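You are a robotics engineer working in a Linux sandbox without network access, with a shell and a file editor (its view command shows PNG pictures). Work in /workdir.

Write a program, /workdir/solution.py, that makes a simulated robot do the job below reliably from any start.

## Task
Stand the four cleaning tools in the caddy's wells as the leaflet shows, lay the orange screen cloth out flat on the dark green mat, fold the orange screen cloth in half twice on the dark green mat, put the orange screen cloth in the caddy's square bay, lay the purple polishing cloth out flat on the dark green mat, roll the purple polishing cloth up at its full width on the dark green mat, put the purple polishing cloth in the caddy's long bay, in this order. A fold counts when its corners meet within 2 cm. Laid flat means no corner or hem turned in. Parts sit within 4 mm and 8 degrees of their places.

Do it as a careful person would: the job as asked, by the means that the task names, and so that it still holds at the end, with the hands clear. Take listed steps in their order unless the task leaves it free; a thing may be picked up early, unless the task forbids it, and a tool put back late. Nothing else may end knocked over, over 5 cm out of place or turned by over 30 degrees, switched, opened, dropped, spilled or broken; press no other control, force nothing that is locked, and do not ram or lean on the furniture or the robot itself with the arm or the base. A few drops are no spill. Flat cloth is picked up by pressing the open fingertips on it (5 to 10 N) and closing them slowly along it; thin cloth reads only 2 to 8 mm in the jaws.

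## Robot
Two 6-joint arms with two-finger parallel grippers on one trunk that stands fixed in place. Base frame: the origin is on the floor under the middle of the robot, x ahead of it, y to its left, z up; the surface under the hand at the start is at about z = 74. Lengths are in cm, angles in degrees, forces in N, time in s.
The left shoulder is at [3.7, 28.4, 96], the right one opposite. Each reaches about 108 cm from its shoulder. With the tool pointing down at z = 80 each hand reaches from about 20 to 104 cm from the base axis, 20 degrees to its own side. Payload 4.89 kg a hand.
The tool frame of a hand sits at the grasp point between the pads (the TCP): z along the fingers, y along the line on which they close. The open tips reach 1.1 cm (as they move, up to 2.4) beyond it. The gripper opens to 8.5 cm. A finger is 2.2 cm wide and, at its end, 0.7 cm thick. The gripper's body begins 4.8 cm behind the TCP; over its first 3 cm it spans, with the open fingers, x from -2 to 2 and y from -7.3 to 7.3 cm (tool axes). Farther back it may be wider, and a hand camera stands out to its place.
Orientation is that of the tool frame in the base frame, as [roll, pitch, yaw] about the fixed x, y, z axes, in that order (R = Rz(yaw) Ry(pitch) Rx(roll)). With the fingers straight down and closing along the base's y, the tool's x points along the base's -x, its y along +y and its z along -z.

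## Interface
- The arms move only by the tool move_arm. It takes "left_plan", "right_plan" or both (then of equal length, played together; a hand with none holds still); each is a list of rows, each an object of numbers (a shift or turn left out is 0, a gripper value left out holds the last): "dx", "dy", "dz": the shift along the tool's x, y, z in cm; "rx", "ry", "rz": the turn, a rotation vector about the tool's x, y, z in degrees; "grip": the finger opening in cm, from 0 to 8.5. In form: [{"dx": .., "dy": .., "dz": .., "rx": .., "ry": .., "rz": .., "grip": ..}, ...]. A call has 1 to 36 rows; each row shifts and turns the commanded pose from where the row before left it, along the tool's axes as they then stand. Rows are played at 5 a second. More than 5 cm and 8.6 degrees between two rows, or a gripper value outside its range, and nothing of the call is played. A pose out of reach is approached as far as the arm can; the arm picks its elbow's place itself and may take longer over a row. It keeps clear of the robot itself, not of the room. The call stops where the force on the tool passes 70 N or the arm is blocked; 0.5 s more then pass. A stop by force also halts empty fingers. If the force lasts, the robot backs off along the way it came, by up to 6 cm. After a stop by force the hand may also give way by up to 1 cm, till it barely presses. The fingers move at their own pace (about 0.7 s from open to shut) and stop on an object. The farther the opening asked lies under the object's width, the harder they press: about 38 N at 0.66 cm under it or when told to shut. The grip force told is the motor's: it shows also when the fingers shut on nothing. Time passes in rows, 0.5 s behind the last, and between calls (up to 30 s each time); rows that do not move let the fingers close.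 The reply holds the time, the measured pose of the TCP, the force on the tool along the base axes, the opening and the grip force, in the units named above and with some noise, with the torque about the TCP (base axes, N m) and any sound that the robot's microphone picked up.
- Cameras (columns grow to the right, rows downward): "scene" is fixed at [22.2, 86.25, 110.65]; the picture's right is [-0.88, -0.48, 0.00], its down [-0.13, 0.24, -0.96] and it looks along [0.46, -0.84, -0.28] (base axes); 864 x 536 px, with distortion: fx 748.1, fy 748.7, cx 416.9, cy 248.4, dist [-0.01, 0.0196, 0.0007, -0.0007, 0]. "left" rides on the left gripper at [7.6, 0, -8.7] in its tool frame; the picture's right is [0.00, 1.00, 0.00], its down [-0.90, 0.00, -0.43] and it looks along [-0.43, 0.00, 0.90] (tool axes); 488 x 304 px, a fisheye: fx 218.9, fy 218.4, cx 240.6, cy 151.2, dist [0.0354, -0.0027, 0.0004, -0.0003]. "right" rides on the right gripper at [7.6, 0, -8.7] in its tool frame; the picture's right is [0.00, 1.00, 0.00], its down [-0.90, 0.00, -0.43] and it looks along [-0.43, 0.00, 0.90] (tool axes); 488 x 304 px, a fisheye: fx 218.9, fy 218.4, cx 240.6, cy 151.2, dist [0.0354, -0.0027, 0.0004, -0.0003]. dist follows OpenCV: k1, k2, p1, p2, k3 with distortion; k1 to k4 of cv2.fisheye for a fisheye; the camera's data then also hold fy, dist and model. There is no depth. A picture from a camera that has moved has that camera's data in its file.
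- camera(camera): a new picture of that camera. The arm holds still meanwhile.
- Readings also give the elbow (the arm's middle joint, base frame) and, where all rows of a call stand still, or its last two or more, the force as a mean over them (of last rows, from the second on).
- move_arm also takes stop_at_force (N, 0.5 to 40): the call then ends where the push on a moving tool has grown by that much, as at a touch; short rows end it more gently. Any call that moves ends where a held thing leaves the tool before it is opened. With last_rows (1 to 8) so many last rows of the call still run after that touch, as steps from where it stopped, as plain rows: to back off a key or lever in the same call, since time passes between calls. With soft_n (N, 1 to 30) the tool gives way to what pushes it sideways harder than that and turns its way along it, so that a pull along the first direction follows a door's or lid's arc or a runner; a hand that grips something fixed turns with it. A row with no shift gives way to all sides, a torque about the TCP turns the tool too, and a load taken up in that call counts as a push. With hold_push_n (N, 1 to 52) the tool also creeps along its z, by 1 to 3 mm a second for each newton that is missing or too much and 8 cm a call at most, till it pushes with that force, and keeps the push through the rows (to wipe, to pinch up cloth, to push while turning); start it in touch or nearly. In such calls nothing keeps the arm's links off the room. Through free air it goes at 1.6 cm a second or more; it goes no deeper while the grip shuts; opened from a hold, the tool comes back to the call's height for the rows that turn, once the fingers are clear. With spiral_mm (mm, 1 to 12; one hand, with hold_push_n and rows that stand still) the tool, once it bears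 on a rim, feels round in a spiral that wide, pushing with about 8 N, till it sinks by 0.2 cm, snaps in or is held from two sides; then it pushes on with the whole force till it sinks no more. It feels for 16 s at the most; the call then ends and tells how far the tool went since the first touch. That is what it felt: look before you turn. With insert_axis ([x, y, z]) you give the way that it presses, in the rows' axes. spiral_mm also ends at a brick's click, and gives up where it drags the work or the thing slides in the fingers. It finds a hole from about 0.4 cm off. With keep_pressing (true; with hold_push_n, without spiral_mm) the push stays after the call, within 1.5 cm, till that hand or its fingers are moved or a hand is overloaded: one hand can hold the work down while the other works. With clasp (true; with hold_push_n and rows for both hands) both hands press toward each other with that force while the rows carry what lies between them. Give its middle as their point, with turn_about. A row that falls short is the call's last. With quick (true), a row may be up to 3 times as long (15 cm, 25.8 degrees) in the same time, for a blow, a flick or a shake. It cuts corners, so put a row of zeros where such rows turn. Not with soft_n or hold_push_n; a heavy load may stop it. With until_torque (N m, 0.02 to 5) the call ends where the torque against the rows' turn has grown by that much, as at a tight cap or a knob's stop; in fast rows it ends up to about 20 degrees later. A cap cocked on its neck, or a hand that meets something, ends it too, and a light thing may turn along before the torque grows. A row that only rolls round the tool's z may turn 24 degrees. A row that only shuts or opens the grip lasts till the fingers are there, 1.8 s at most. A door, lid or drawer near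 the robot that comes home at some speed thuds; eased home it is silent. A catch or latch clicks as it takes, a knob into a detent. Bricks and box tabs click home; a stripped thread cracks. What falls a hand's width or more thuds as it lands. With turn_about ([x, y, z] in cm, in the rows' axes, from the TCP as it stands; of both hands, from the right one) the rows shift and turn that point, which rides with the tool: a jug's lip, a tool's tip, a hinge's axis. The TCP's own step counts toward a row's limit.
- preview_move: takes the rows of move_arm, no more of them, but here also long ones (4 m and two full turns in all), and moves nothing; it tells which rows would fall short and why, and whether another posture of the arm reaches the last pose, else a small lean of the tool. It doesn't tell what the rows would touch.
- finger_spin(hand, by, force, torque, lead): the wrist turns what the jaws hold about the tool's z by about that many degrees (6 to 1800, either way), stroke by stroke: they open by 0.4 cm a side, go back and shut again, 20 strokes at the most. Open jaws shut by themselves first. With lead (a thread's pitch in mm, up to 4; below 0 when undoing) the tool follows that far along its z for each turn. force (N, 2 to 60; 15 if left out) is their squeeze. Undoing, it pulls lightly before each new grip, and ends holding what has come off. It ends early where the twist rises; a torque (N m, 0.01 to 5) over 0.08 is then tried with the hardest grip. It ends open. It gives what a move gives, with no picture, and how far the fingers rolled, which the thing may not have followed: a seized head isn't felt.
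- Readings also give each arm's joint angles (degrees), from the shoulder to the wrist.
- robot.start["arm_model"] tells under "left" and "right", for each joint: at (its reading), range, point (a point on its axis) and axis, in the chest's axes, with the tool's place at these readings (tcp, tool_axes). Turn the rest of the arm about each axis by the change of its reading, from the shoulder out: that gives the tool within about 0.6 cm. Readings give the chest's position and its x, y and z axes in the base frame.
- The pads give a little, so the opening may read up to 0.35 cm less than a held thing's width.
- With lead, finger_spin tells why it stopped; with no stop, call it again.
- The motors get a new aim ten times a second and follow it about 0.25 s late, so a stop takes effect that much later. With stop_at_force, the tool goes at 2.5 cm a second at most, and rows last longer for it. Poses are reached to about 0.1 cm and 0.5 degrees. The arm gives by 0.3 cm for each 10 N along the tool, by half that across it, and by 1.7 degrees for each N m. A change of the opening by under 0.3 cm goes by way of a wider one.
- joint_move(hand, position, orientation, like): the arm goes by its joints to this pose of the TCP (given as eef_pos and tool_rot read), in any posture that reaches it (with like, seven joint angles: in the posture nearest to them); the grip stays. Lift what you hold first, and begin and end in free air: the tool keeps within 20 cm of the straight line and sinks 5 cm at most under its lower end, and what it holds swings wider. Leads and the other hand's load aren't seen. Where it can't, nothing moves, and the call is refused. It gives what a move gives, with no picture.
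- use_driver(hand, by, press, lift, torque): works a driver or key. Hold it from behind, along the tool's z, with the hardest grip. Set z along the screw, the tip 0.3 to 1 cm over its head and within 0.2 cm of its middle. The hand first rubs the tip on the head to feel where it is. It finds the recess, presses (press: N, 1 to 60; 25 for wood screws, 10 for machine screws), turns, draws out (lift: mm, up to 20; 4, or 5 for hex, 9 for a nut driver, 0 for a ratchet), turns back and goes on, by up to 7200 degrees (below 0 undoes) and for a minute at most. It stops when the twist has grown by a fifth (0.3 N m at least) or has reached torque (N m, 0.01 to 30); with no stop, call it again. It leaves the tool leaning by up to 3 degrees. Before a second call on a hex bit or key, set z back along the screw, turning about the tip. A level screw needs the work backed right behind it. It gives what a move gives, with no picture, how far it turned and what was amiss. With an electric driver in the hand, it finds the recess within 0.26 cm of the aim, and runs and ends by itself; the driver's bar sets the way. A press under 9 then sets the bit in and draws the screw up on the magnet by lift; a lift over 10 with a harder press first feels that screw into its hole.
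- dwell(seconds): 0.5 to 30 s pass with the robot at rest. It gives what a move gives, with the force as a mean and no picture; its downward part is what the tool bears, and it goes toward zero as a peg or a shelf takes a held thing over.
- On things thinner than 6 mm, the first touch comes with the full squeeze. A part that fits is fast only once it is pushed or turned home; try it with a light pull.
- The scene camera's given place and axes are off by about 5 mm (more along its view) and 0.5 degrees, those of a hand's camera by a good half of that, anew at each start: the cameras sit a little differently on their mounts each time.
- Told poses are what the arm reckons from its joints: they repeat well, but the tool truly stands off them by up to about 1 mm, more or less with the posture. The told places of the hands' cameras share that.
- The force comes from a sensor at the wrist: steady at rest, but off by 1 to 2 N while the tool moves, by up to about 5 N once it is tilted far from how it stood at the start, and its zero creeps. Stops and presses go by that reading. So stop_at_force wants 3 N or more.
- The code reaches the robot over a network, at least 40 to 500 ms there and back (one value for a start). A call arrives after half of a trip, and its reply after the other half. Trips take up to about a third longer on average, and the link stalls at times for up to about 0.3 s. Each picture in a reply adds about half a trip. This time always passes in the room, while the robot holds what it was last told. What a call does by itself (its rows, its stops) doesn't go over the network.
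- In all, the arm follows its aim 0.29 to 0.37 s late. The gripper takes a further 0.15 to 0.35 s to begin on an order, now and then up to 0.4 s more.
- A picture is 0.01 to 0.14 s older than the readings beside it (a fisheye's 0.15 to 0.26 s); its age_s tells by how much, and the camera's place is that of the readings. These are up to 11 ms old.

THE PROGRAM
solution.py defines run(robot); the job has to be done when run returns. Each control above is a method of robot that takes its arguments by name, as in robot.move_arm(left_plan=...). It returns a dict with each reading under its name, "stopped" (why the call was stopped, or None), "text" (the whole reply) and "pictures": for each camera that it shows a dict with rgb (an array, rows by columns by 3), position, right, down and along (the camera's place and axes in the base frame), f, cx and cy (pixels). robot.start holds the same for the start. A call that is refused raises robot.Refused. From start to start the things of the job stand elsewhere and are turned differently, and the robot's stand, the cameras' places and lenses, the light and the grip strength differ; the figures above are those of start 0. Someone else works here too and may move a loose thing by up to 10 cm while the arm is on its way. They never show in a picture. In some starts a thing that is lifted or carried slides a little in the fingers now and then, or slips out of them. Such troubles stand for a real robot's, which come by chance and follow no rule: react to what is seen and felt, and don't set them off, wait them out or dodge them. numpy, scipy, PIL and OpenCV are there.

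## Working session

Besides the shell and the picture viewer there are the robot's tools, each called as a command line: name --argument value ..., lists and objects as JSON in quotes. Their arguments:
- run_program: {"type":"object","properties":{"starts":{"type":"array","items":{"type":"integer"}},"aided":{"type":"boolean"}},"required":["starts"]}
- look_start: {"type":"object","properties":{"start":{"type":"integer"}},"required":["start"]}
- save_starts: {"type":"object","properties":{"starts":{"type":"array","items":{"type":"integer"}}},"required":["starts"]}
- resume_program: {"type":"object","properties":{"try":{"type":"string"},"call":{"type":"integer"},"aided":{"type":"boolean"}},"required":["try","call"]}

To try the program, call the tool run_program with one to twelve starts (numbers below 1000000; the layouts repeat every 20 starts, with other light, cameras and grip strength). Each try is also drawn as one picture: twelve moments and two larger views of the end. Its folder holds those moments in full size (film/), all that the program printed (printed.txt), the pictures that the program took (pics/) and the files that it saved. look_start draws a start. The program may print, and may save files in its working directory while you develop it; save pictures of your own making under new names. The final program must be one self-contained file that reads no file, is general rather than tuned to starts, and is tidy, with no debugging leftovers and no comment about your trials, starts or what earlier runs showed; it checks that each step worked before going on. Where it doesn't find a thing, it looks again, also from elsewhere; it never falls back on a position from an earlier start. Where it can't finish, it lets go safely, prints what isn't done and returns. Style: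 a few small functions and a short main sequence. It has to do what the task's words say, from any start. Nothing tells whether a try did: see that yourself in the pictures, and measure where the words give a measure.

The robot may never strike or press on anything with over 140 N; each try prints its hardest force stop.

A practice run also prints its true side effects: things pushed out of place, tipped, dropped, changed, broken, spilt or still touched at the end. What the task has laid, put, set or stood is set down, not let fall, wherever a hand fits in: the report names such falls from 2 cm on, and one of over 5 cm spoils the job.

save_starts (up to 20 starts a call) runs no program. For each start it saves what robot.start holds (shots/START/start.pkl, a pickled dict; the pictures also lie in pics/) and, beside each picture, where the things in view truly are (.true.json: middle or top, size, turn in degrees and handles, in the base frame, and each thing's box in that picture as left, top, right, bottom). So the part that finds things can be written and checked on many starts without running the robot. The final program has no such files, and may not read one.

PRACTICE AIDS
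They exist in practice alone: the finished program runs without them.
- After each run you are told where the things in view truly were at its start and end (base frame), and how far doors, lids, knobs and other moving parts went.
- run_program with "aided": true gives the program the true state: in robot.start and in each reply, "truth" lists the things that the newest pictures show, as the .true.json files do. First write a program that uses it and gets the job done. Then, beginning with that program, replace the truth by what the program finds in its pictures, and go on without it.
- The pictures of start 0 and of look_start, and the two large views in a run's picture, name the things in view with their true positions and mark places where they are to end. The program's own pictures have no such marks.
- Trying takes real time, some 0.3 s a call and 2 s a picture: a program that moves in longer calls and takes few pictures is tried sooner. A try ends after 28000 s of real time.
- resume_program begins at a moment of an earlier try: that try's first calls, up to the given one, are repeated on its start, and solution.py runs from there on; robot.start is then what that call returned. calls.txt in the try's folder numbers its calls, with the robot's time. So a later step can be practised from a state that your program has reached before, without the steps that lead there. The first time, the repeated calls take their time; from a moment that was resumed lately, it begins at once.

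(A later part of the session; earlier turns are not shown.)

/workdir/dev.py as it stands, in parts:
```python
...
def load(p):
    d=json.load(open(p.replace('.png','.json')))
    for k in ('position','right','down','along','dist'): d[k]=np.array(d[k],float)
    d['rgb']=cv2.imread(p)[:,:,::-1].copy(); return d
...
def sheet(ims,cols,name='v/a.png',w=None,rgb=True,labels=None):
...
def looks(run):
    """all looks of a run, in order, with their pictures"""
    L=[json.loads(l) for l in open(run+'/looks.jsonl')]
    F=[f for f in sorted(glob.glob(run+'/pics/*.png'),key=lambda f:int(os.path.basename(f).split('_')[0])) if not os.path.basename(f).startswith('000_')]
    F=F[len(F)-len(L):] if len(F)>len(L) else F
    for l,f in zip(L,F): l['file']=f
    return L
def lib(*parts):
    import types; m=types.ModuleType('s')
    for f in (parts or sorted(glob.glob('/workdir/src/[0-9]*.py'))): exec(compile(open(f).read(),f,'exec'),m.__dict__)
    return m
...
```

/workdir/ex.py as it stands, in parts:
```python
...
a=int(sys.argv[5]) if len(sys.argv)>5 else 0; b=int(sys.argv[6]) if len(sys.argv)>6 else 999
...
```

View /workdir/v/a.png

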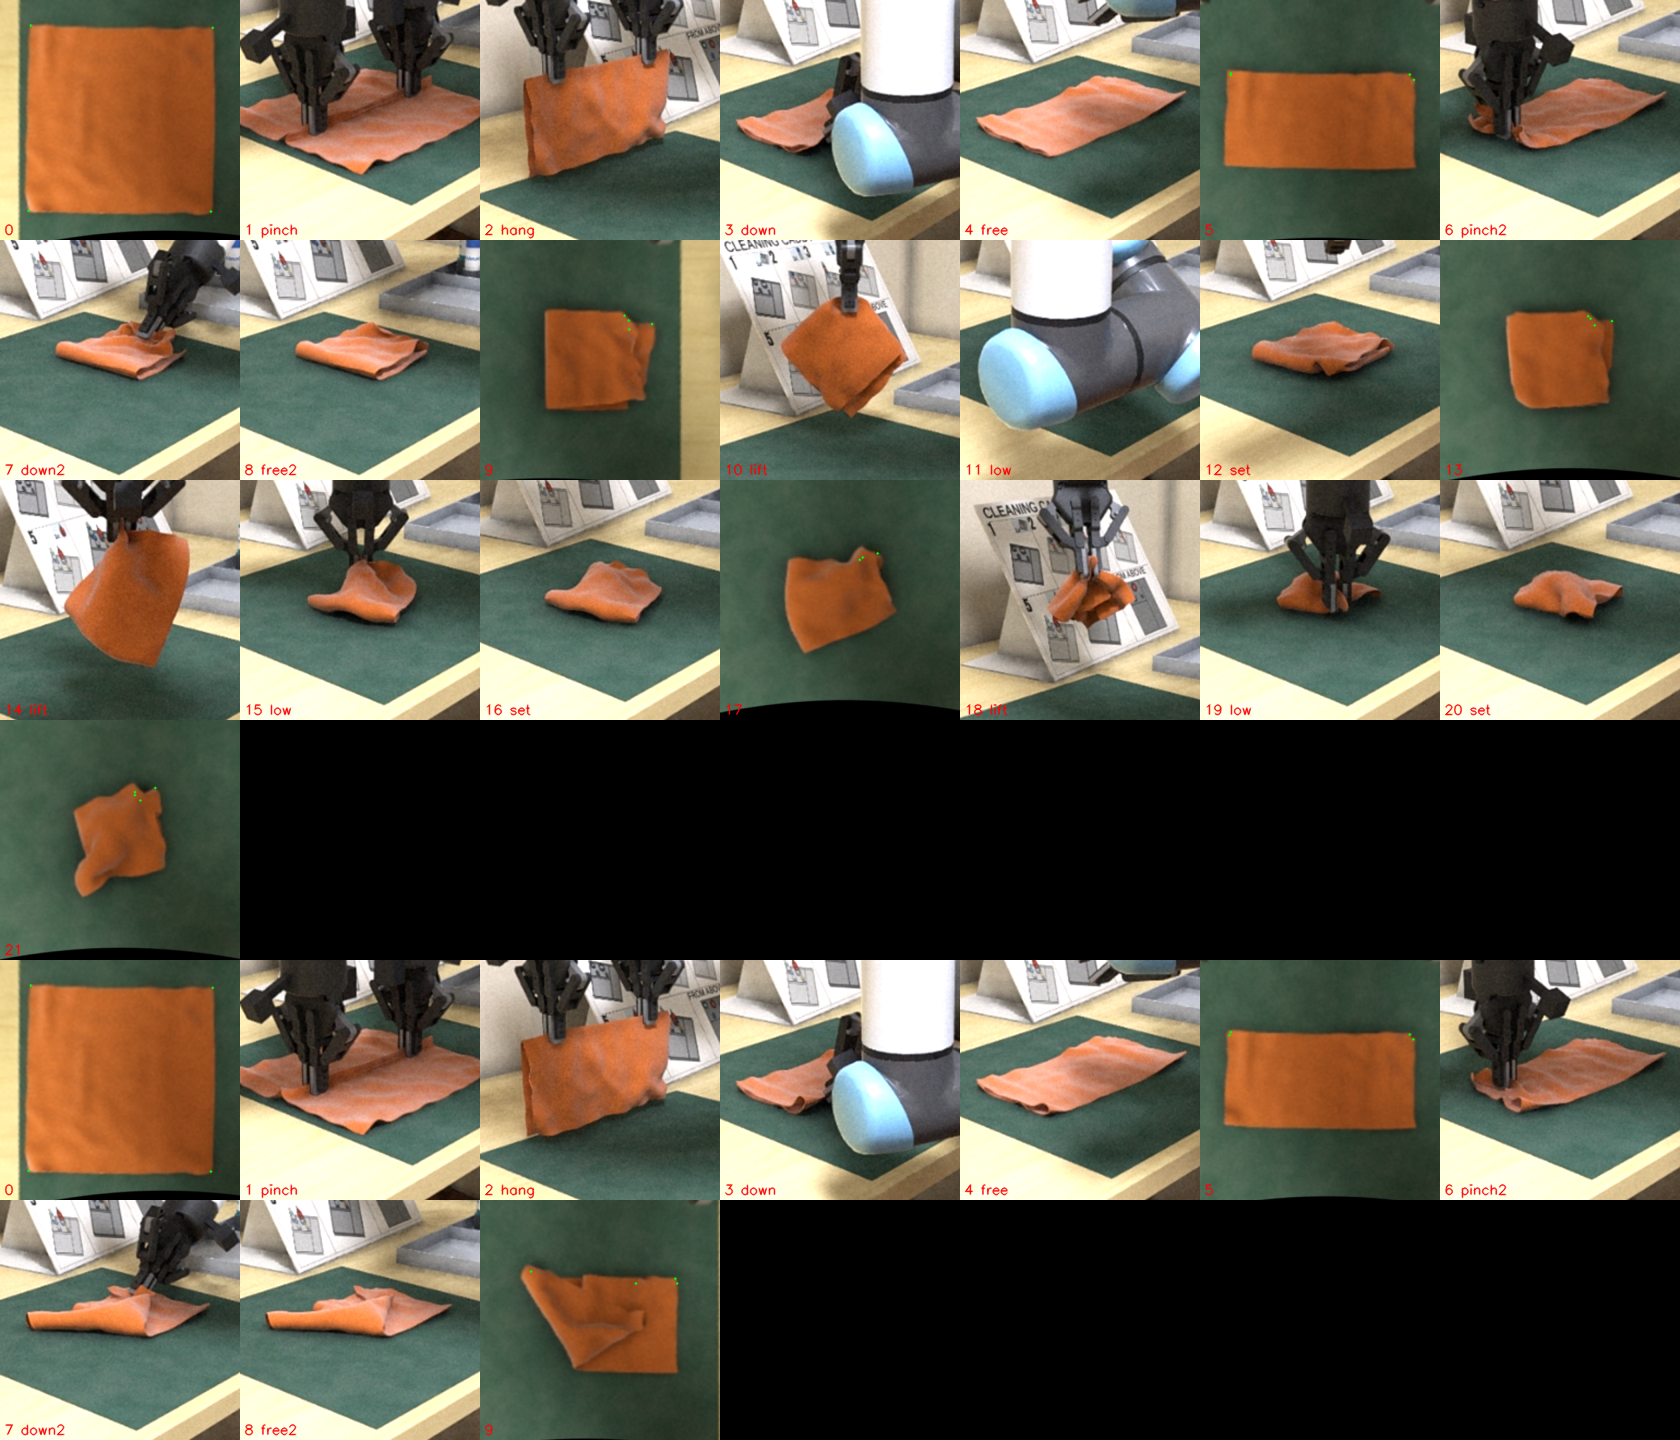

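```bash
cd /workdir && ls runs/015_start0; for r in 014 015 017 019 021 023; do echo == $r; grep -v TXT runs/$r*/log.txt | cut -c1-150 | head -24; done
```

```text
calls.txt
film
film.png
log.txt
looks.jsonl
pics
printed.txt
solution.py
== 014
[578s/874 p1] pinched [0.21, 0.4]
[580s/879 p2] SNAP pinch1 [[72.6, 21.4, 74.1], [72.7, 2.9, 74.0], [46.9, -1.1, 74.1], [46.9, 25.0, 74.1]] 75.8 [0.21, 0.4]
[587s/901 p3] SNAP down1 [[50.3, 20.3, 74.9], [50.0, 4.0, 75.1], [46.9, -0.8, 74.9], [46.9, 25.0, 74.1]] 77.2 [0.23, 0.27]
[600s/928 p4] SNAP free1 [[47.4, 24.9, 77.1], [48.1, 1.2, 76.7], [46.4, 1.2, 74.1], [47.0, 27.2, 74.1]] 77.1 [4.33, 4.28]
[624s/956 p5] pinched [0.4]
[626s/960 p6] SNAP pinch2 [[49.1, 24.8, 77.5], [48.0, 1.7, 76.6], [46.3, 1.7, 74.1], [49.2, 27.5, 74.1]] 77.5 [0.4, 8.53]
   STOP 627.4 stopped in row 3 (left hand): the held thing left the tool; the commanded pose is now the measured one
[629s/966 p7] SNAP down2 [[46.8, 25.5, 76.1], [48.0, 1.7, 76.6], [46.3, 1.7, 74.1], [48.4, 27.9, 74.1]] 76.6 [0.0, 8.53]
[637s/981 p8] SNAP free2 [[48.0, 26.7, 75.8], [48.0, 1.7, 76.6], [46.3, 1.7, 74.1], [48.3, 27.9, 74.1]] 76.6 [4.33, 8.53]
[656s/1009 p9] pinched [0.61]
[659s/1020 p10] SNAP lift [[47.0, 17.5, 79.7], [49.7, 10.1, 77.9], [47.2, 11.2, 77.4], [47.8, 12.6, 77.9]] 90.3 [0.57, 8.53]
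[672s/1050 p11] SNAP set [[50.2, 12.0, 75.8], [53.5, 8.5, 74.1], [49.3, 9.6, 74.1], [50.0, 10.5, 74.1]] 77.6 [7.03, 8.53]
== 015
[694s/1053 p1] pinched [0.0, 0.21]
[698s/1066 p2] SNAP down1 [[47.0, 13.7, 74.1], [47.5, -11.0, 74.1], [78.1, -5.4, 75.4], [82.6, 11.8, 74.1]] 76.8 [0.0, 0.21]
[706s/1084 p3] SNAP free1 [[47.0, 13.8, 74.1], [47.6, -10.8, 74.1], [80.0, -7.5, 74.1], [82.5, 13.1, 74.1]] 76.6 [4.3, 4.3]
[714s/1089 p4] len 34.97
[726s/1110 p4] pinched [0.17, 0.0]
[727s/1115 p5] SNAP pinch [[47.1, 13.8, 74.1], [47.5, -10.7, 74.1], [80.9, -7.5, 74.1], [81.4, 12.4, 76.3]] 76.6 [0.17, 0.0]
[731s/1129 p6] SNAP down [[47.1, 13.8, 74.1], [47.5, -10.7, 74.1], [81.0, -7.7, 74.1], [73.0, 12.4, 77.0]] 77.5 [0.17, 0.0]
[737s/1137 p7] SNAP free [[47.1, 13.8, 74.1], [47.5, -10.7, 74.1], [81.1, -7.9, 74.1], [73.8, 11.4, 74.4]] 76.7 [2.55, 2.48]
[748s/1147 p8] len 34.29
[759s/1167 p8] pinched [0.0, 0.17]
[760s/1172 p9] SNAP pinch [[47.1, 13.8, 74.1], [47.5, -10.7, 74.1], [81.4, -8.5, 74.6], [74.5, 8.4, 74.3]] 75.8 [0.0, 0.17]
[765s/1186 p10] SNAP down [[47.1, 13.8, 74.1], [47.6, -10.7, 74.1], [77.5, -7.6, 75.2], [73.9, 9.4, 74.3]] 77.5 [0.0, 0.1]
[771s/1194 p11] SNAP free [[47.1, 13.8, 74.1], [47.6, -10.7, 74.1], [82.6, -7.0, 74.1], [74.6, 8.8, 74.3]] 76.9 [2.48, 2.52]
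[782s/1202 p12] len 34.83
   STOP 792.5 stopped in row 14 (right hand): the held thing left the tool; the commanded pose is now the measured one
[792s/1219 p12] pinched [0.24, 0.24]
[794s/1223 p13] SNAP pinch [[47.1, 13.8, 74.1], [47.6, -10.7, 74.1], [82.0, -7.3, 74.1], [74.7, 8.3, 74.3]] 75.9 [0.24, 0.24]
[798s/1230 p14] SNAP down [[47.1, 13.8, 74.1], [47.6, -10.7, 74.1], [82.5, -7.2, 74.3], [74.6, 8.6, 74.3]] 75.9 [0.0, 0.0]
[804s/1235 p15] SNAP free [[47.1, 13.8, 74.1], [47.6, -10.7, 74.1], [82.5, -7.2, 74.3], [74.6, 8.6, 74.3]] 75.9 [2.48, 2.48]
[815s/1244 p16] len 34.79
[827s/1262 p16] pinched [0.0, 0.0]
[828s/1266 p17] SNAP pinch [[47.1, 13.8, 74.1], [47.6, -10.7, 74.1], [82.0, -7.0, 74.1], [74.7, 8.3, 74.3]] 75.9 [0.0, 0.0]
[833s/1275 p18] SNAP down [[47.1, 13.8, 74.1], [47.6, -10.7, 74.1], [82.5, -7.1, 74.1], [74.6, 8.5, 74.3]] 76.0 [0.0, 0.0]
[839s/1282 p19] SNAP free [[47.1, 13.8, 74.1], [47.6, -10.7, 74.1], [82.5, -7.1, 74.1], [74.6, 8.5, 74.3]] 76.0 [2.48, 2.48]
== 017
[699s/34 p1] pinched [0.38, 0.24]
[700s/39 p2] SNAP pinch [[48.2, 13.5, 74.1], [48.5, -10.9, 74.1], [83.2, -9.2, 74.1], [82.6, 13.4, 74.8]] 75.5 [0.38, 0.24]
[705s/51 p3] SNAP down1 [[48.2, 13.5, 74.1], [48.5, -10.9, 74.1], [75.1, -10.0, 76.4], [74.4, 13.8, 76.1]] 76.4 [0.24, 0.24]
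[711s/59 p4] SNAP free1 [[48.2, 13.5, 74.1], [48.5, -10.9, 74.1], [71.9, -10.2, 75.3], [71.9, 14.0, 75.1]] 75.5 [2.52, 2.55]
[722s/66 p5] len 29.78
[738s/90 p6] SNAP squeeze [[49.1, 14.1, 74.1], [48.7, -10.3, 74.1], [72.8, -9.5, 76.1], [72.7, 13.5, 75.9]] 76.7 [0.91, 1.23]
[746s/103 p7] SNAP free [[49.1, 14.1, 74.1], [48.7, -10.3, 74.1], [71.7, -10.1, 75.0], [72.8, 14.2, 74.5]] 76.1 [3.01, 3.04]
[756s/110 p8] len 29.42
[772s/136 p9] SNAP squeeze [[49.4, 14.3, 74.1], [48.8, -10.0, 74.1], [72.8, -9.3, 76.0], [73.4, 13.7, 75.8]] 77.0 [0.94, 1.23]
[780s/149 p10] SNAP free [[49.4, 14.3, 74.1], [48.8, -10.0, 74.1], [71.9, -10.0, 74.6], [73.0, 14.2, 74.5]] 76.3 [2.97, 3.01]
[791s/156 p11] len 29.49
[807s/179 p12] SNAP squeeze [[49.8, 14.5, 74.1], [48.9, -9.8, 74.1], [73.3, -8.9, 76.3], [73.6, 13.8, 75.5]] 77.2 [1.01, 1.15]
[815s/192 p13] SNAP free [[49.7, 14.5, 74.1], [48.9, -9.8, 74.1], [73.3, -10.0, 75.0], [73.5, 14.0, 74.7]] 76.1 [3.01, 2.97]
[825s/199 p14] len 29.65
[842s/224 p15] SNAP squeeze [[50.3, 14.8, 74.1], [49.0, -9.5, 74.1], [73.1, -8.5, 75.9], [73.8, 13.6, 75.6]] 77.0 [0.88, 0.88]
[850s/242 p16] SNAP free [[50.3, 14.8, 74.1], [49.0, -9.5, 74.1], [73.8, -10.2, 74.9], [73.8, 13.8, 74.5]] 76.2 [3.01, 3.01]
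[860s/250 p17] len 29.52
[876s/276 p18] SNAP squeeze [[51.9, 15.6, 74.1], [49.7, -8.5, 74.1], [73.3, -8.5, 75.4], [74.4, 13.3, 74.3]] 77.1 [1.05, 0.88]
[884s/288 p19] SNAP free [[51.9, 15.6, 74.1], [49.7, -8.5, 74.1], [74.2, -10.5, 75.0], [74.4, 13.7, 74.5]] 76.6 [3.01, 3.01]
[894s/295 p20] len 29.11
[910s/321 p21] SNAP squeeze [[52.8, 16.0, 74.1], [50.1, -8.0, 74.1], [74.0, -8.9, 75.6], [75.0, 13.2, 74.4]] 77.2 [0.91, 0.88]
[919s/335 p22] SNAP free [[52.8, 16.0, 74.1], [50.1, -8.0, 74.1], [74.7, -10.4, 75.0], [75.8, 13.7, 74.3]] 76.9 [3.01, 2.97]
== 019
[683s/3 p1] len 35.81
[699s/27 p1] pinched [0.45, 0.24]
[708s/43 p2] SNAP free [[48.1, 13.4, 74.1], [48.6, -11.0, 74.1], [73.2, -10.0, 74.6], [74.1, 14.2, 74.3]] 75.6 [2.52, 2.52]
[718s/51 p3] len 30.62
[738s/90 p3] pinched [0.24, 0.21]
[746s/108 p4] SNAP free [[48.9, 13.6, 74.1], [49.0, -10.8, 74.1], [73.5, -9.8, 74.5], [69.9, 13.7, 74.3]] 76.6 [2.73, 2.69]
[757s/116 p5] len 26.38
[773s/151 p5] pinched [0.21, 0.21]
[781s/169 p6] SNAP free [[49.6, 13.6, 74.1], [49.7, -10.8, 74.1], [68.3, -10.1, 76.0], [70.4, 13.5, 75.7]] 77.7 [2.87, 2.9]
[792s/176 p7] len 21.81
[815s/231 p7] pinched [0.32, 1.08]
[824s/251 p8] SNAP free [[49.8, 13.7, 74.1], [49.8, -10.7, 74.1], [61.1, -9.9, 75.1], [62.6, 12.9, 75.3]] 76.7 [3.08, 3.11]
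[835s/259 p9] len 17.78
   STOP 844.0 stopped in row 8 (right hand): the held thing left the tool; the commanded pose is now the measured one
[844s/275 p9] pinched [2.31, 2.48]
[853s/288 p10] SNAP free [[50.2, 13.5, 74.1], [50.6, -10.9, 74.1], [62.6, -10.5, 75.4], [62.8, 13.0, 75.0]] 75.8 [3.29, 3.29]
[864s/296 p11] len 17.86
[881s/338 p11] pinched [0.0, 0.21]
[887s/347 p12] SNAP free [[51.6, 14.0, 74.1], [51.1, -10.6, 74.1], [62.4, -10.5, 75.0], [64.3, 13.1, 75.0]] 75.7 [3.46, 3.53]
[895s/353 p13] len 17.65
[911s/401 p13] pinched [0.03, 0.24]
[917s/413 p14] SNAP free [[52.6, 14.1, 74.1], [51.5, -10.3, 74.1], [63.0, -10.5, 74.9], [65.2, 13.0, 75.0]] 76.7 [3.74, 3.71]
== 021
[699s/41 p1] pinched [0.38, 0.32]
[708s/67 p2] SNAP free [[48.1, 13.5, 74.1], [48.5, -11.0, 74.1], [73.1, -10.2, 74.5], [73.1, 14.0, 74.5]] 75.6 [2.52, 2.48]
[711s/72 p4] ends [48.13, 77.54] [48.21, 77.92]
[722s/102 p4] pinched [1.05, 1.08]
[731s/125 p5] SNAP free [[49.3, 13.5, 74.1], [49.7, -10.9, 74.1], [68.1, -10.1, 74.3], [69.2, 13.7, 74.5]] 77.1 [2.69, 2.73]
[735s/129 p7] ends [49.22, 73.07] [49.44, 73.4]
[748s/160 p8] SNAP squeeze [[49.2, 13.5, 74.1], [49.7, -10.9, 74.1], [67.3, -9.0, 74.3], [69.4, 13.4, 74.3]] 77.6 [0.66, 0.91]
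[756s/179 p9] SNAP free [[49.2, 13.5, 74.1], [49.7, -10.9, 74.1], [66.9, -9.2, 74.3], [69.5, 13.8, 74.3]] 77.1 [3.99, 4.03]
[760s/184 p11] ends [49.11, 70.91] [49.41, 72.03]
[774s/221 p12] SNAP free [[51.4, 12.7, 74.1], [53.1, -11.7, 74.1], [69.4, -10.2, 75.7], [69.9, 13.1, 74.1]] 77.7 [4.03, 3.99]
[778s/226 p14] ends [51.51, 72.56] [52.53, 71.4]
[786s/246 p15] SNAP squeeze [[53.3, 13.9, 74.1], [52.6, -10.4, 74.1], [69.1, -10.0, 75.9], [69.7, 12.9, 74.4]] 79.1 [0.73, 0.66]
[794s/268 p16] SNAP free [[53.3, 13.9, 74.1], [52.6, -10.4, 74.1], [68.6, -10.9, 75.8], [71.5, 12.5, 74.9]] 77.3 [3.99, 3.95]
[798s/271 p18] ends [52.98, 73.19] [52.71, 71.21]
[813s/306 p19] SNAP free [[53.9, 14.2, 74.1], [52.7, -10.1, 74.1], [68.7, -11.2, 75.3], [70.1, 12.7, 75.4]] 77.2 [4.03, 4.03]
[817s/310 p21] ends [53.51, 72.08] [52.95, 71.93]
[831s/344 p22] SNAP free [[53.9, 14.2, 74.1], [52.8, -10.1, 74.1], [70.1, -11.2, 75.4], [67.6, 12.5, 75.8]] 77.1 [3.99, 3.99]
[835s/348 p24] ends [53.57, 70.83] [52.97, 71.96]
[850s/384 p25] SNAP free [[53.7, 14.2, 74.1], [53.0, -10.2, 74.1], [70.5, -11.0, 75.2], [66.4, 12.7, 74.3]] 77.1 [3.99, 3.99]
[853s/389 p27] ends [53.44, 69.92] [53.02, 72.11]
[869s/442 p28] SNAP free [[53.5, 14.0, 74.1], [53.5, -10.4, 74.1], [71.2, -10.6, 74.6], [65.8, 13.1, 74.3]] 77.0 [4.03, 3.99]
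[873s/450 p30] ends [53.35, 69.79] [53.35, 73.19]
[887s/505 p31] SNAP free [[53.4, 13.7, 74.1], [54.5, -10.7, 74.1], [73.2, -9.1, 75.4], [63.9, 13.1, 74.4]] 77.4 [4.03, 4.03]
[891s/512 p33] ends [53.47, 68.72] [54.17, 74.64]
== 023
[689s/11 p1] touch [0.25, 0.24]
[694s/29 p1] pinched [0.24, 0.28] [0.14, 0.08]
[703s/62 p2] SNAP free [[47.3, 13.5, 74.1], [47.7, -10.9, 74.1], [74.3, -10.0, 75.7], [73.9, 14.0, 74.8]] 75.7 [2.45, 2.45]
[707s/70 p4] ends [47.36, 78.15] [47.41, 78.53]
[711s/77 p4] touch [0.36, 0.33]
[716s/104 p4] pinched [1.01, 0.84] [0.28, 0.06]
[717s/113 p5] SNAP pinch [[47.3, 13.5, 74.1], [47.7, -10.9, 74.1], [72.8, -9.2, 76.1], [72.8, 13.4, 74.8]] 76.1 [1.01, 0.84]
[726s/148 p6] SNAP free [[47.3, 13.5, 74.1], [47.7, -10.9, 74.1], [69.3, -8.1, 75.6], [73.0, 13.5, 74.6]] 76.4 [2.69, 2.69]
[731s/155 p8] ends [47.32, 75.79] [47.42, 74.46]
[736s/165 p8] touch [0.54, 0.48]
[740s/191 p8] pinched [0.38, 0.28] [0.19, 0.06]
[750s/227 p9] SNAP free [[47.3, 13.5, 74.1], [47.7, -10.9, 74.1], [66.1, -9.5, 75.5], [70.1, 13.2, 74.8]] 76.3 [2.83, 2.87]
[754s/232 p11] ends [47.24, 72.61] [47.38, 70.24]
[758s/237 p11] touch [0.63, 0.59]
[763s/254 p11] pinched [0.35, 0.35] [0.26, 0.13]
[765s/261 p12] SNAP pinch [[47.1, 13.6, 74.1], [47.7, -10.8, 74.1], [64.1, -7.1, 74.7], [69.1, 13.3, 74.9]] 77.1 [0.35, 0.35]
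[774s/293 p13] SNAP free [[47.0, 13.6, 74.1], [47.4, -10.7, 74.1], [61.9, -9.6, 74.5], [65.8, 12.9, 75.9]] 77.1 [3.08, 3.11]
[778s/299 p15] ends [46.92, 69.58] [47.23, 67.62]
[782s/308 p15] touch [0.62, 0.6]
[787s/327 p15] pinched [0.38, 0.49] [0.25, 0.25]
[797s/362 p16] SNAP free [[46.7, 13.7, 74.1], [47.3, -10.7, 74.1], [62.9, -9.2, 74.3], [64.8, 13.1, 74.5]] 78.3 [3.29, 3.33]
[800s/370 p18] ends [46.65, 66.79] [47.19, 66.22]
[805s/379 p18] touch [0.62, 0.63]
[809s/403 p18] pinched [0.24, 0.28] [0.22, 0.09]
```

```bash
cd /workdir && H=120 python3 ex.py 015 P 210 8; cp v/a.png v/b.png; H=120 python3 ex.py 017 P 210 8;  python3 -c "
import cv2,numpy as np
cv2.imwrite('v/a.png',np.vstack([cv2.imread('v/b.png'),cv2.imread('v/a.png')]))"
```

```text
(no output)
```

View /workdir/v/a.png

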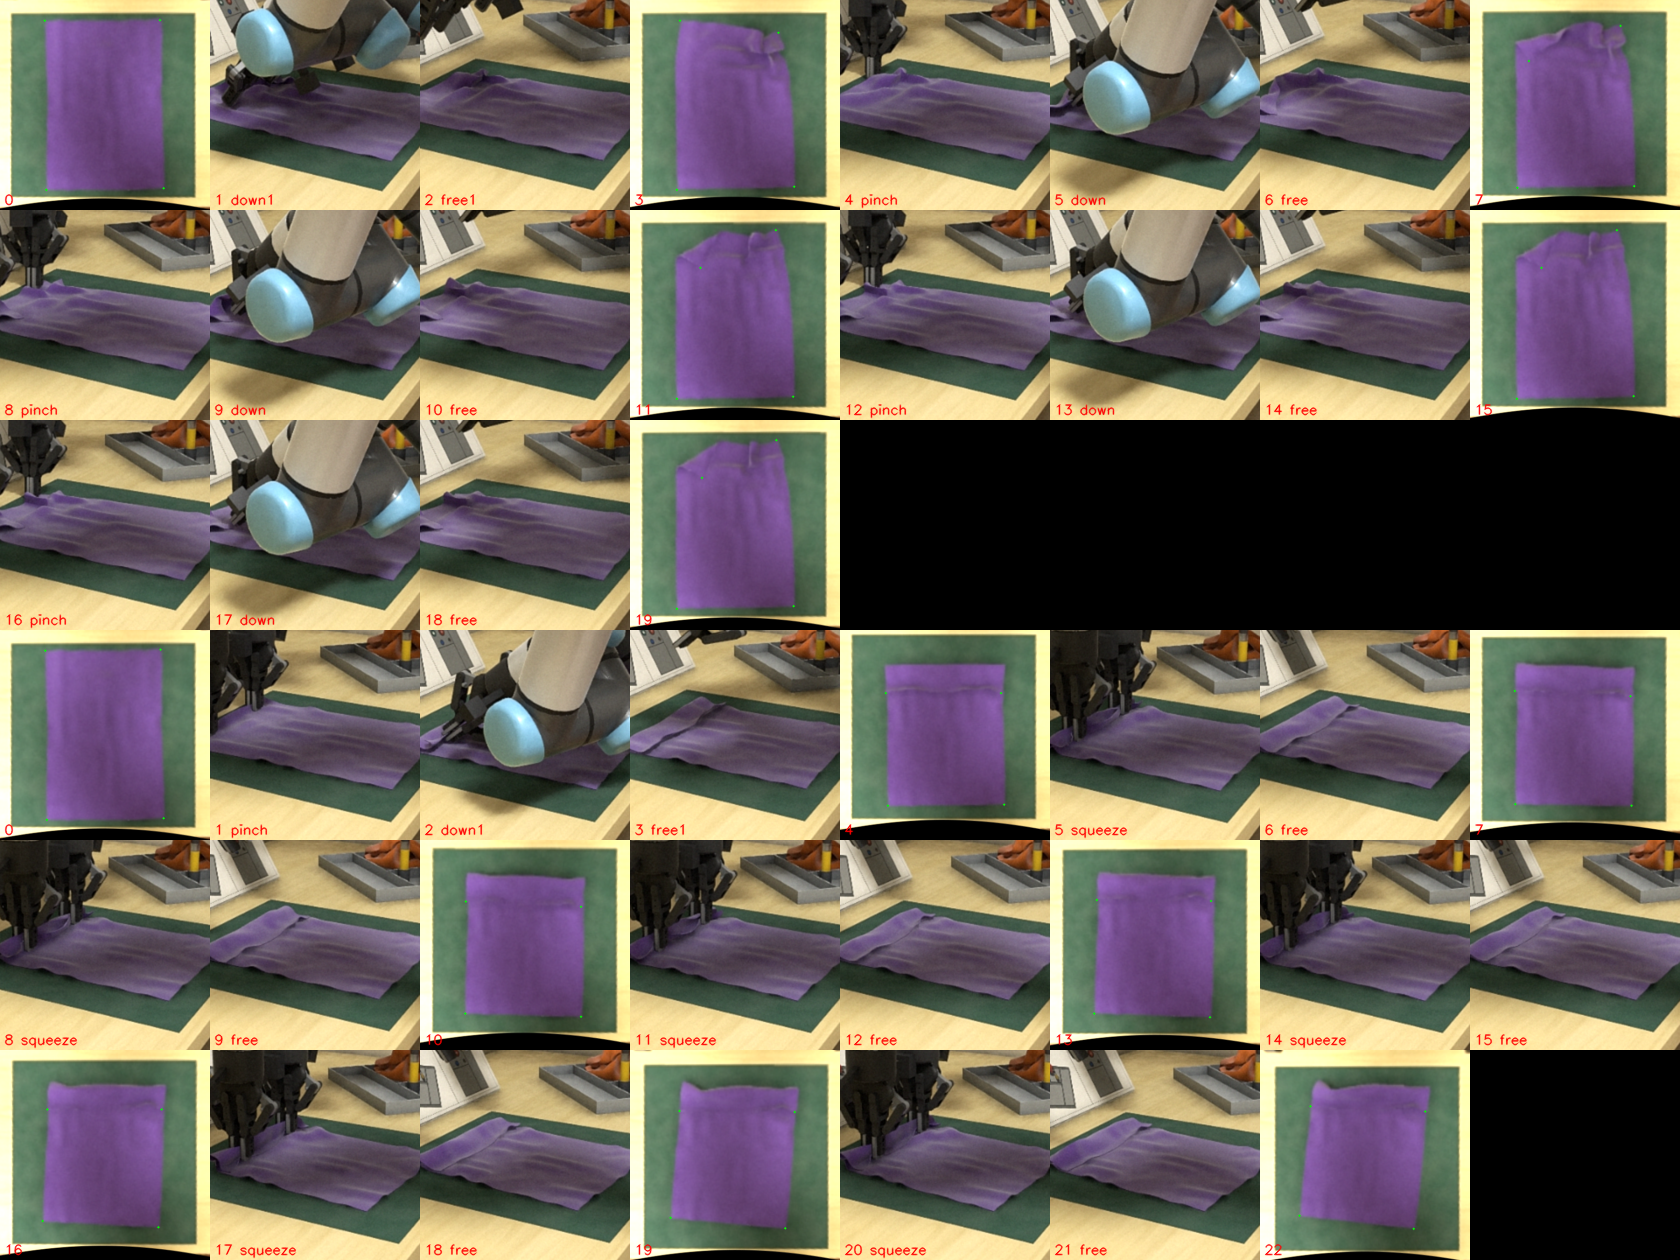

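```bash
cd /workdir && H=120 python3 ex.py 019 P 210 8; cp v/a.png v/b.png; H=120 python3 ex.py 021 P 210 8; cp v/a.png v/c.png;  H=120 python3 ex.py 023 P 210 8;  python3 -c "
import cv2,numpy as np
cv2.imwrite('v/a.png',np.vstack([cv2.imread('v/b.png'),cv2.imread('v/c.png'),cv2.imread('v/a.png')]))"; sed -n '/^def roll_test/,/^def main/p' runs/021*/solution.py; sed -n '/^def roll_test/,/^def main/p' runs/019*/solution.py
```

```text
def roll_test(robot):
    rig,mat,caddy=resume(robot,0); c=PURPLE
    P=find_cloth(rig,c,mat,mat.centre); K=box_of(P); out=outward(K[:2])
    rear={h:K[:2].mean(0)+turned(out,90)*SIDE[h]*7 for h in HANDS}
    def across(d): return {h:Grip(rear[h]-out*d,bearing(out)-90*SIDE[h]) for h in HANDS}
    def go(st,speed=12): return rig.move({h:[tips_at(h,at(across(d)[h].place,TABLE+z),across(d)[h].yaw,out*t)._replace(grip=g) for d,z,t,g in st] for h in HANDS},speed)
    for k in range(10):
        if k<2:
            grips=across(1.7 if k else 2.1)
            if pinch(rig,grips,3.8):
                swing(rig,grips,-out*(6 if k else 4.2),50,1.5+0.2*k,0.35)
            withdraw(rig,HANDS,2.5+0.2*k); snap(rig,c,'free')
        else:
            go([(2.8,7,0,8),(2.8,-0.4,0,8)],20); go([(2.8,0.0,0,6),(2.8,0.3,0,4),(2.8,0.5,0,2),(2.8,0.5,0,0.8)],0.8); rig.still('left',2)
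            if k in(2,4): snap(rig,c,'squeeze')
            go([(4,1.7,-55,0.8)])
            withdraw(rig,HANDS,4); snap(rig,c,'free')
        go([(4,13,0,8)],20)
        E={h:ends_at(rig,h,rear[h][1],c) for h in HANDS}; say(rig,'ends',E['left'],E['right'])
        for h in HANDS: rear[h][0]=E[h][1]
        if max(np.ptp(e) for e in E.values())<6: break
    P=find_cloth(rig,c,mat,mat.centre)
def main(robot):
def roll_test(robot):
    rig,mat,caddy=resume(robot,0); c=PURPLE
    for k in range(7):
        P=find_cloth(rig,c,mat,mat.centre); K=box_of(P); out=outward(K[:2]); say(rig,'len',dist(K[0],K[3]))
        if dist(K[0],K[3])<7: return
        grips={h:Grip(K[:2].mean(0)-out*(1.7 if k else 2.1)+turned(out,90)*SIDE[h]*7,bearing(out)-90*SIDE[h]) for h in HANDS}
        if pinch(rig,grips,3.8):
            swing(rig,grips,-out*(6 if k else 4.2),50,1.5+0.2*k,0.35)
        withdraw(rig,HANDS,2.5+0.2*k); snap(rig,c,'free')
    P=find_cloth(rig,c,mat,mat.centre)
def main(robot):
```

View /workdir/v/a.png

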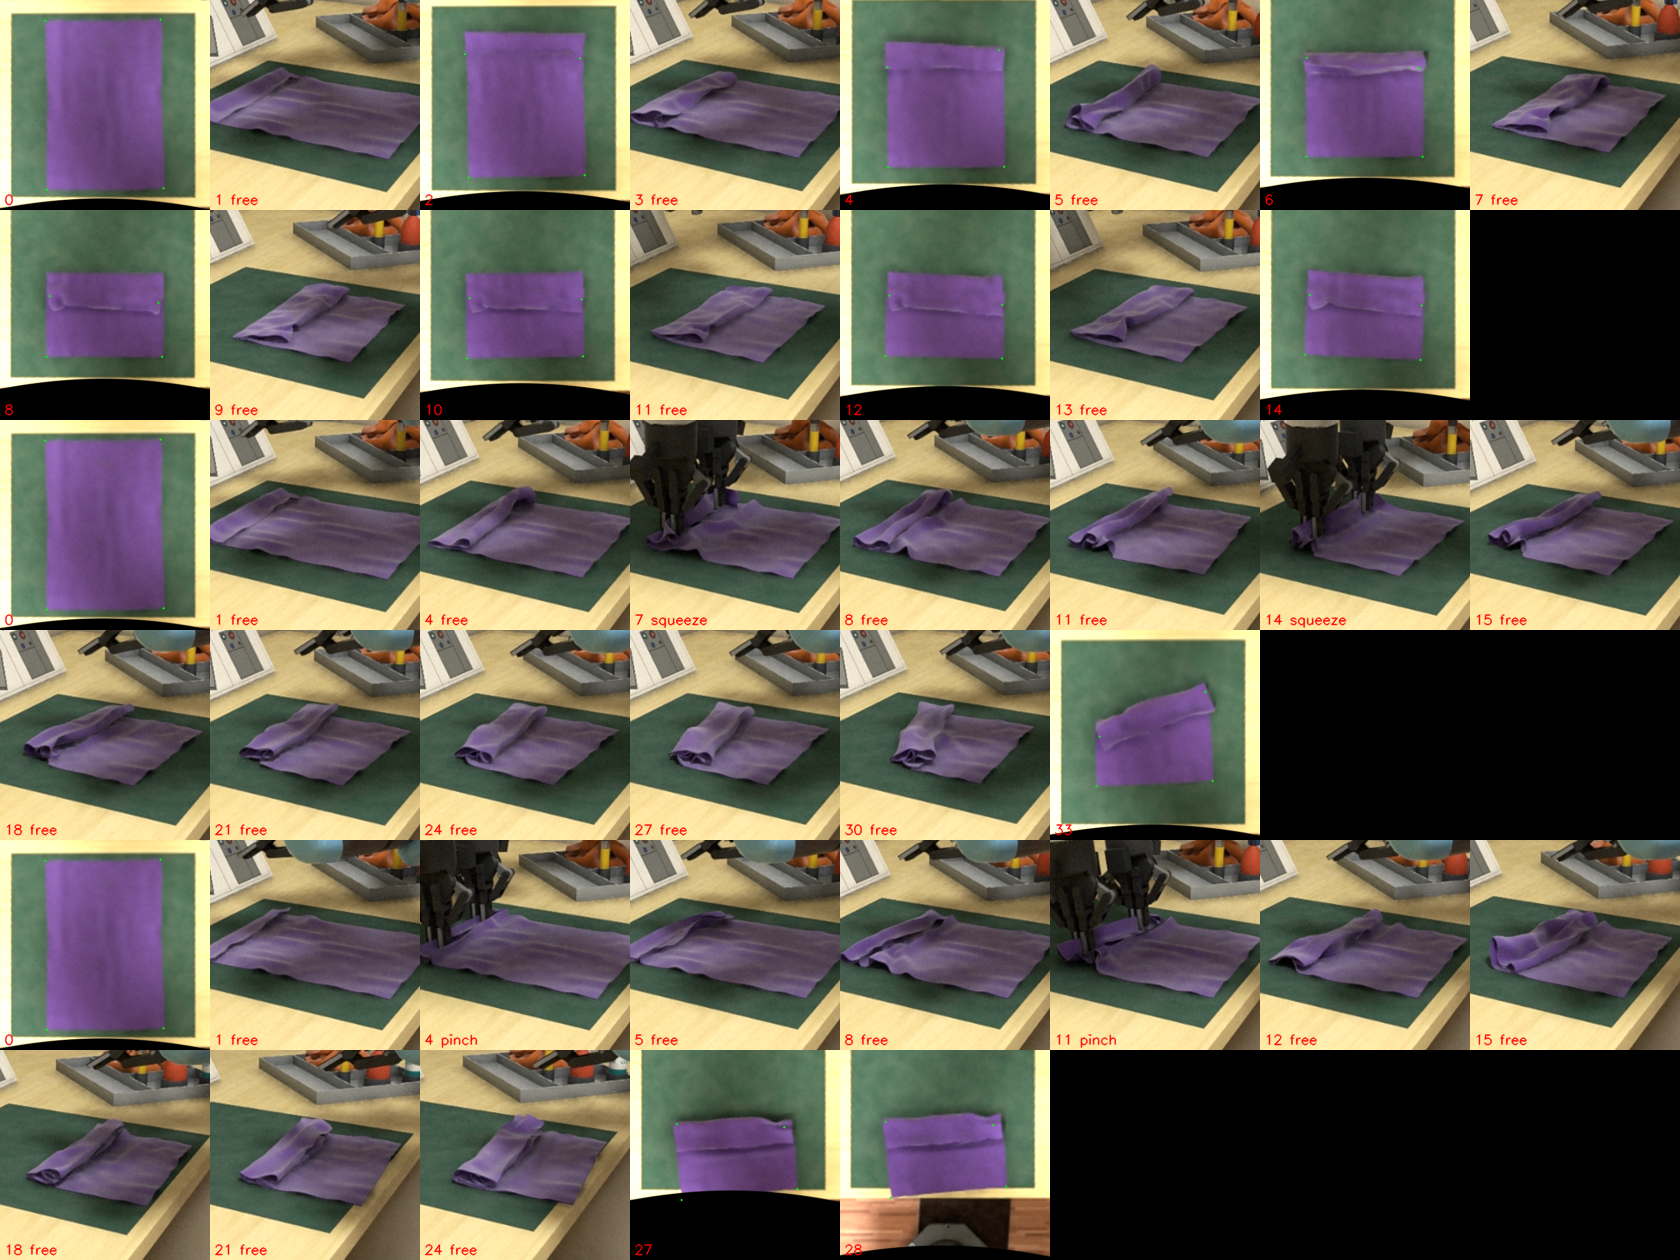

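```bash
cd /workdir && sed -n '/^def fold_test/,/^def roll_test/p' runs/018*/solution.py; sed -n '/^def fold_test/,/^def roll_test/p' runs/016*/solution.py; python3 - <<'E'
import json,glob,numpy as np
for k in range(20):
    T={}
    for f in glob.glob(f'shots/{k}/pics/*.true.json'):
        d=json.load(open(f))
        for t in (d if isinstance(d,list) else d.get('things',d)): T[t['name']]=t
    print(k,[ (n[:5],T[n].get('centre',T[n].get('top'))[:2],T[n].get('yaw')) for n in ('dark green mat','cleaning caddy') if n in T],[n for n in T if 'leaf' in n or 'card' in n])
E
```

```text
def fold_test(robot):
    rig,mat,caddy=resume(robot,8); c=ORANGE
    P=find_cloth(rig,c,mat,mat.centre); K=box_of(P); out=outward(K[:2])
    grips={h:Grip(K.mean(0)+turned(out,90)*SIDE[h]*8.5,bearing(out)-90*SIDE[h]) for h in HANDS}
    double(rig,grips,-out,mat.centre-out*6.5,13.2,PINCH,c)
    P=find_cloth(rig,c,mat,mat.centre); K=box_of(P); out=outward(K[1:3]); say(rig,dist(K[0],K[1]),dist(K[1],K[2]))
    grips={'left':Grip(K[1:3].mean(0)-out*2.0,bearing(out)-90)}
    pinch(rig,grips,4.0); snap(rig,c,'pinch2')
    swing(rig,grips,-out*(dist(K[0],K[1])-4.6),50,1.9); snap(rig,c,'down2')
    withdraw(rig,['left'],2.5); snap(rig,c,'free2')
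    for k,perp in ((2,0),(0,1),(2,1)):
        P=find_cloth(rig,c,mat,mat.centre); K=box_of(P); say(rig,dist(K[0],K[1]),dist(K[1],K[2]))
        way=unit(K[k]-K.mean(0)); h='left'; ins=4 if perp else 3
        g=Grip(K[k]-way*ins,wrap(bearing(way)+(0 if perp else 90),180))
        pinch(rig,{h:g},8 if perp else 5); end=mat.centre+way*(9.5-ins)
        st=lambda p,z,t:{h:Grip(at(p,TABLE+z),g.yaw,way*t)}
        carry(rig,[st(g.place-way*4,10,-20*perp),st(end-way*17,19,-30*perp)],12); snap(rig,c,'lift')
        carry(rig,[st(end-way*13,13,-20*perp),st(end-way*6,6,30-40*perp),st(end,1.2,45*(1-perp))],10); snap(rig,c,'low')
        withdraw(rig,[h],4); snap(rig,c,'set')
    P=find_cloth(rig,c,mat,mat.centre)
def roll_test(robot):
def fold_test(robot):
    rig,mat,caddy=resume(robot,8); c=ORANGE
    P=find_cloth(rig,c,mat,mat.centre); K=box_of(P); out=outward(K[:2])
    grips={h:Grip(K.mean(0)+turned(out,90)*SIDE[h]*8.5,bearing(out)-90*SIDE[h]) for h in HANDS}
    double(rig,grips,-out,mat.centre-out*6.5,13.2,PINCH,c)
    P=find_cloth(rig,c,mat,mat.centre); K=box_of(P); out=outward(K[1:3]); say(rig,dist(K[0],K[1]),dist(K[1],K[2]))
    double(rig,{'left':Grip(K.mean(0),bearing(out)-90)},out,mat.centre+out*6.5,13.2,5,c)
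    P=find_cloth(rig,c,mat,mat.centre); K=box_of(P); say(rig,dist(K[0],K[1]),dist(K[1],K[2]))
    pinch(rig,{'left':Grip(middle_of(P),0)},6); carry(rig,[{'left':Grip(at(middle_of(P),88),0)}]); snap(rig,c,'lift')
    carry(rig,[{'left':Grip(at(mat.centre,75.2),0)}],10); snap(rig,c,'low'); press_fingers(rig,['left'],np.linspace(0,6,9),4); lift_off(rig,['left']); snap(rig,c,'set')
    P=find_cloth(rig,c,mat,mat.centre)
def roll_test(robot):
0 [('dark ', [64.8, 2.0], -90.0), ('clean', [68.2, -45.0], 48.0)] []
1 [('dark ', [74.8, 2.0], -90.0), ('clean', [79.8, -43.9], 26.0)] []
2 [('dark ', [69.8, -3.0], -90.0), ('clean', [73.5, -53.9], -83.0)] []
3 [('dark ', [59.8, -3.0], -90.0), ('clean', [65.0, -50.5], -11.0)] ['leaflet']
4 [('dark ', [69.8, -3.0], -90.0), ('clean', [78.3, -47.0], 3.0)] []
5 [('dark ', [74.8, 2.0], -90.0), ('clean', [81.5, -47.1], -174.0)] []
6 [('dark ', [54.8, 2.0], -90.0), ('clean', [56.6, -46.6], -126.0)] ['leaflet']
7 [('dark ', [54.8, 12.0], -90.0), ('clean', [61.0, -35.4], -109.0)] ['leaflet']
8 [('dark ', [59.8, 7.0], -90.0), ('clean', [62.7, -36.7], -172.0)] ['leaflet']
9 [('dark ', [69.8, 12.0], -90.0), ('clean', [72.6, -38.5], 42.0)] []
10 [('dark ', [69.8, -3.0], -90.0), ('clean', [77.5, -52.0], 75.0)] []
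11 [('dark ', [74.8, 7.0], -90.0), ('clean', [78.9, -41.0], -127.0)] []
12 [('dark ', [69.8, -3.0], -90.0), ('clean', [73.7, -50.7], -88.0)] []
13 [('dark ', [69.8, 7.0], -90.0), ('clean', [70.4, -39.9], 13.0)] []
14 [('dark ', [64.8, -3.0], -90.0), ('clean', [67.0, -48.9], -104.0)] ['leaflet']
15 [('dark ', [64.8, -3.0], -90.0), ('clean', [67.0, -50.6], -172.0)] []
16 [('dark ', [54.8, -3.0], -90.0), ('clean', [59.9, -47.3], 106.0)] ['leaflet']
17 [('dark ', [64.8, -8.0], -90.0), ('clean', [67.1, -54.0], 70.0)] ['leaflet']
18 [('dark ', [74.8, 7.0], -90.0), ('clean', [72.4, -34.1], -95.0)] []
19 [('dark ', [54.8, -8.0], -90.0), ('clean', [57.8, -54.0], -96.0)] ['leaflet']
```

```bash
cd /workdir && python3 - <<'E'
from dev import *
p=load('start0/pics/000_scene.png')
def ray(u,v,z):
    d=p['along']+p['right']*(u-p['cx'])/p['f']+p['down']*(v-p['cy'])/p['fy']; return p['position']+d*(z-p['position'][2])/d[2]
print(ray(400,189,74),ray(680,232,74),ray(600,462,0),ray(700,482,0),ray(250,300,74),ray(388,245,74))
d=json.load(open('shots/8/pics/000_scene.true.json'))
for f in glob.glob('shots/8/pics/*.true.json'):
  d=json.load(open(f))
  for t in (d if isinstance(d,list) else d.get('things',d)):
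    if t['name']=='leaflet': print(t)
S=lib(); L=looks('runs/013_start0')
ims=[load(l['file'])['rgb'] for l in L if 'find_caddy' in l['by']][:1]
for r in (4,10,15): ims+=[load(l['file'])['rgb'] for l in looks(f'runs/013_start{r}') if 'find_caddy' in l['by']][:1]
sheet(ims,2)
E
```

```text
[112.67 -69.41  74.  ] [ 44.96 -59.69  74.  ] [ 64.66 -92.78   0.  ] [ 39.61 -95.95   0.  ] [91.72  9.51 74.  ] [ 89.31 -24.8   74.  ]
{'name': 'leaflet', 'centre': [93.1, -23.1, 87.3], 'size': [42.0, 19.3, 26.5], 'yaw': -81.0, 'tilt': 0, 'foot_top_z': [74.0, 100.5], 'box': [297, 90, 498, 268]}
{'name': 'leaflet', 'centre': [93.1, -23.1, 87.3], 'size': [42.0, 19.3, 26.5], 'yaw': -81.0, 'tilt': 0, 'foot_top_z': [74.0, 100.5], 'box': [138, 193, 383, 345]}
{'name': 'leaflet', 'centre': [93.1, -23.1, 87.3], 'size': [42.0, 19.3, 26.5], 'yaw': -81.0, 'tilt': 0, 'foot_top_z': [74.0, 100.5], 'box': [-17, 183, 134, 355]}
```

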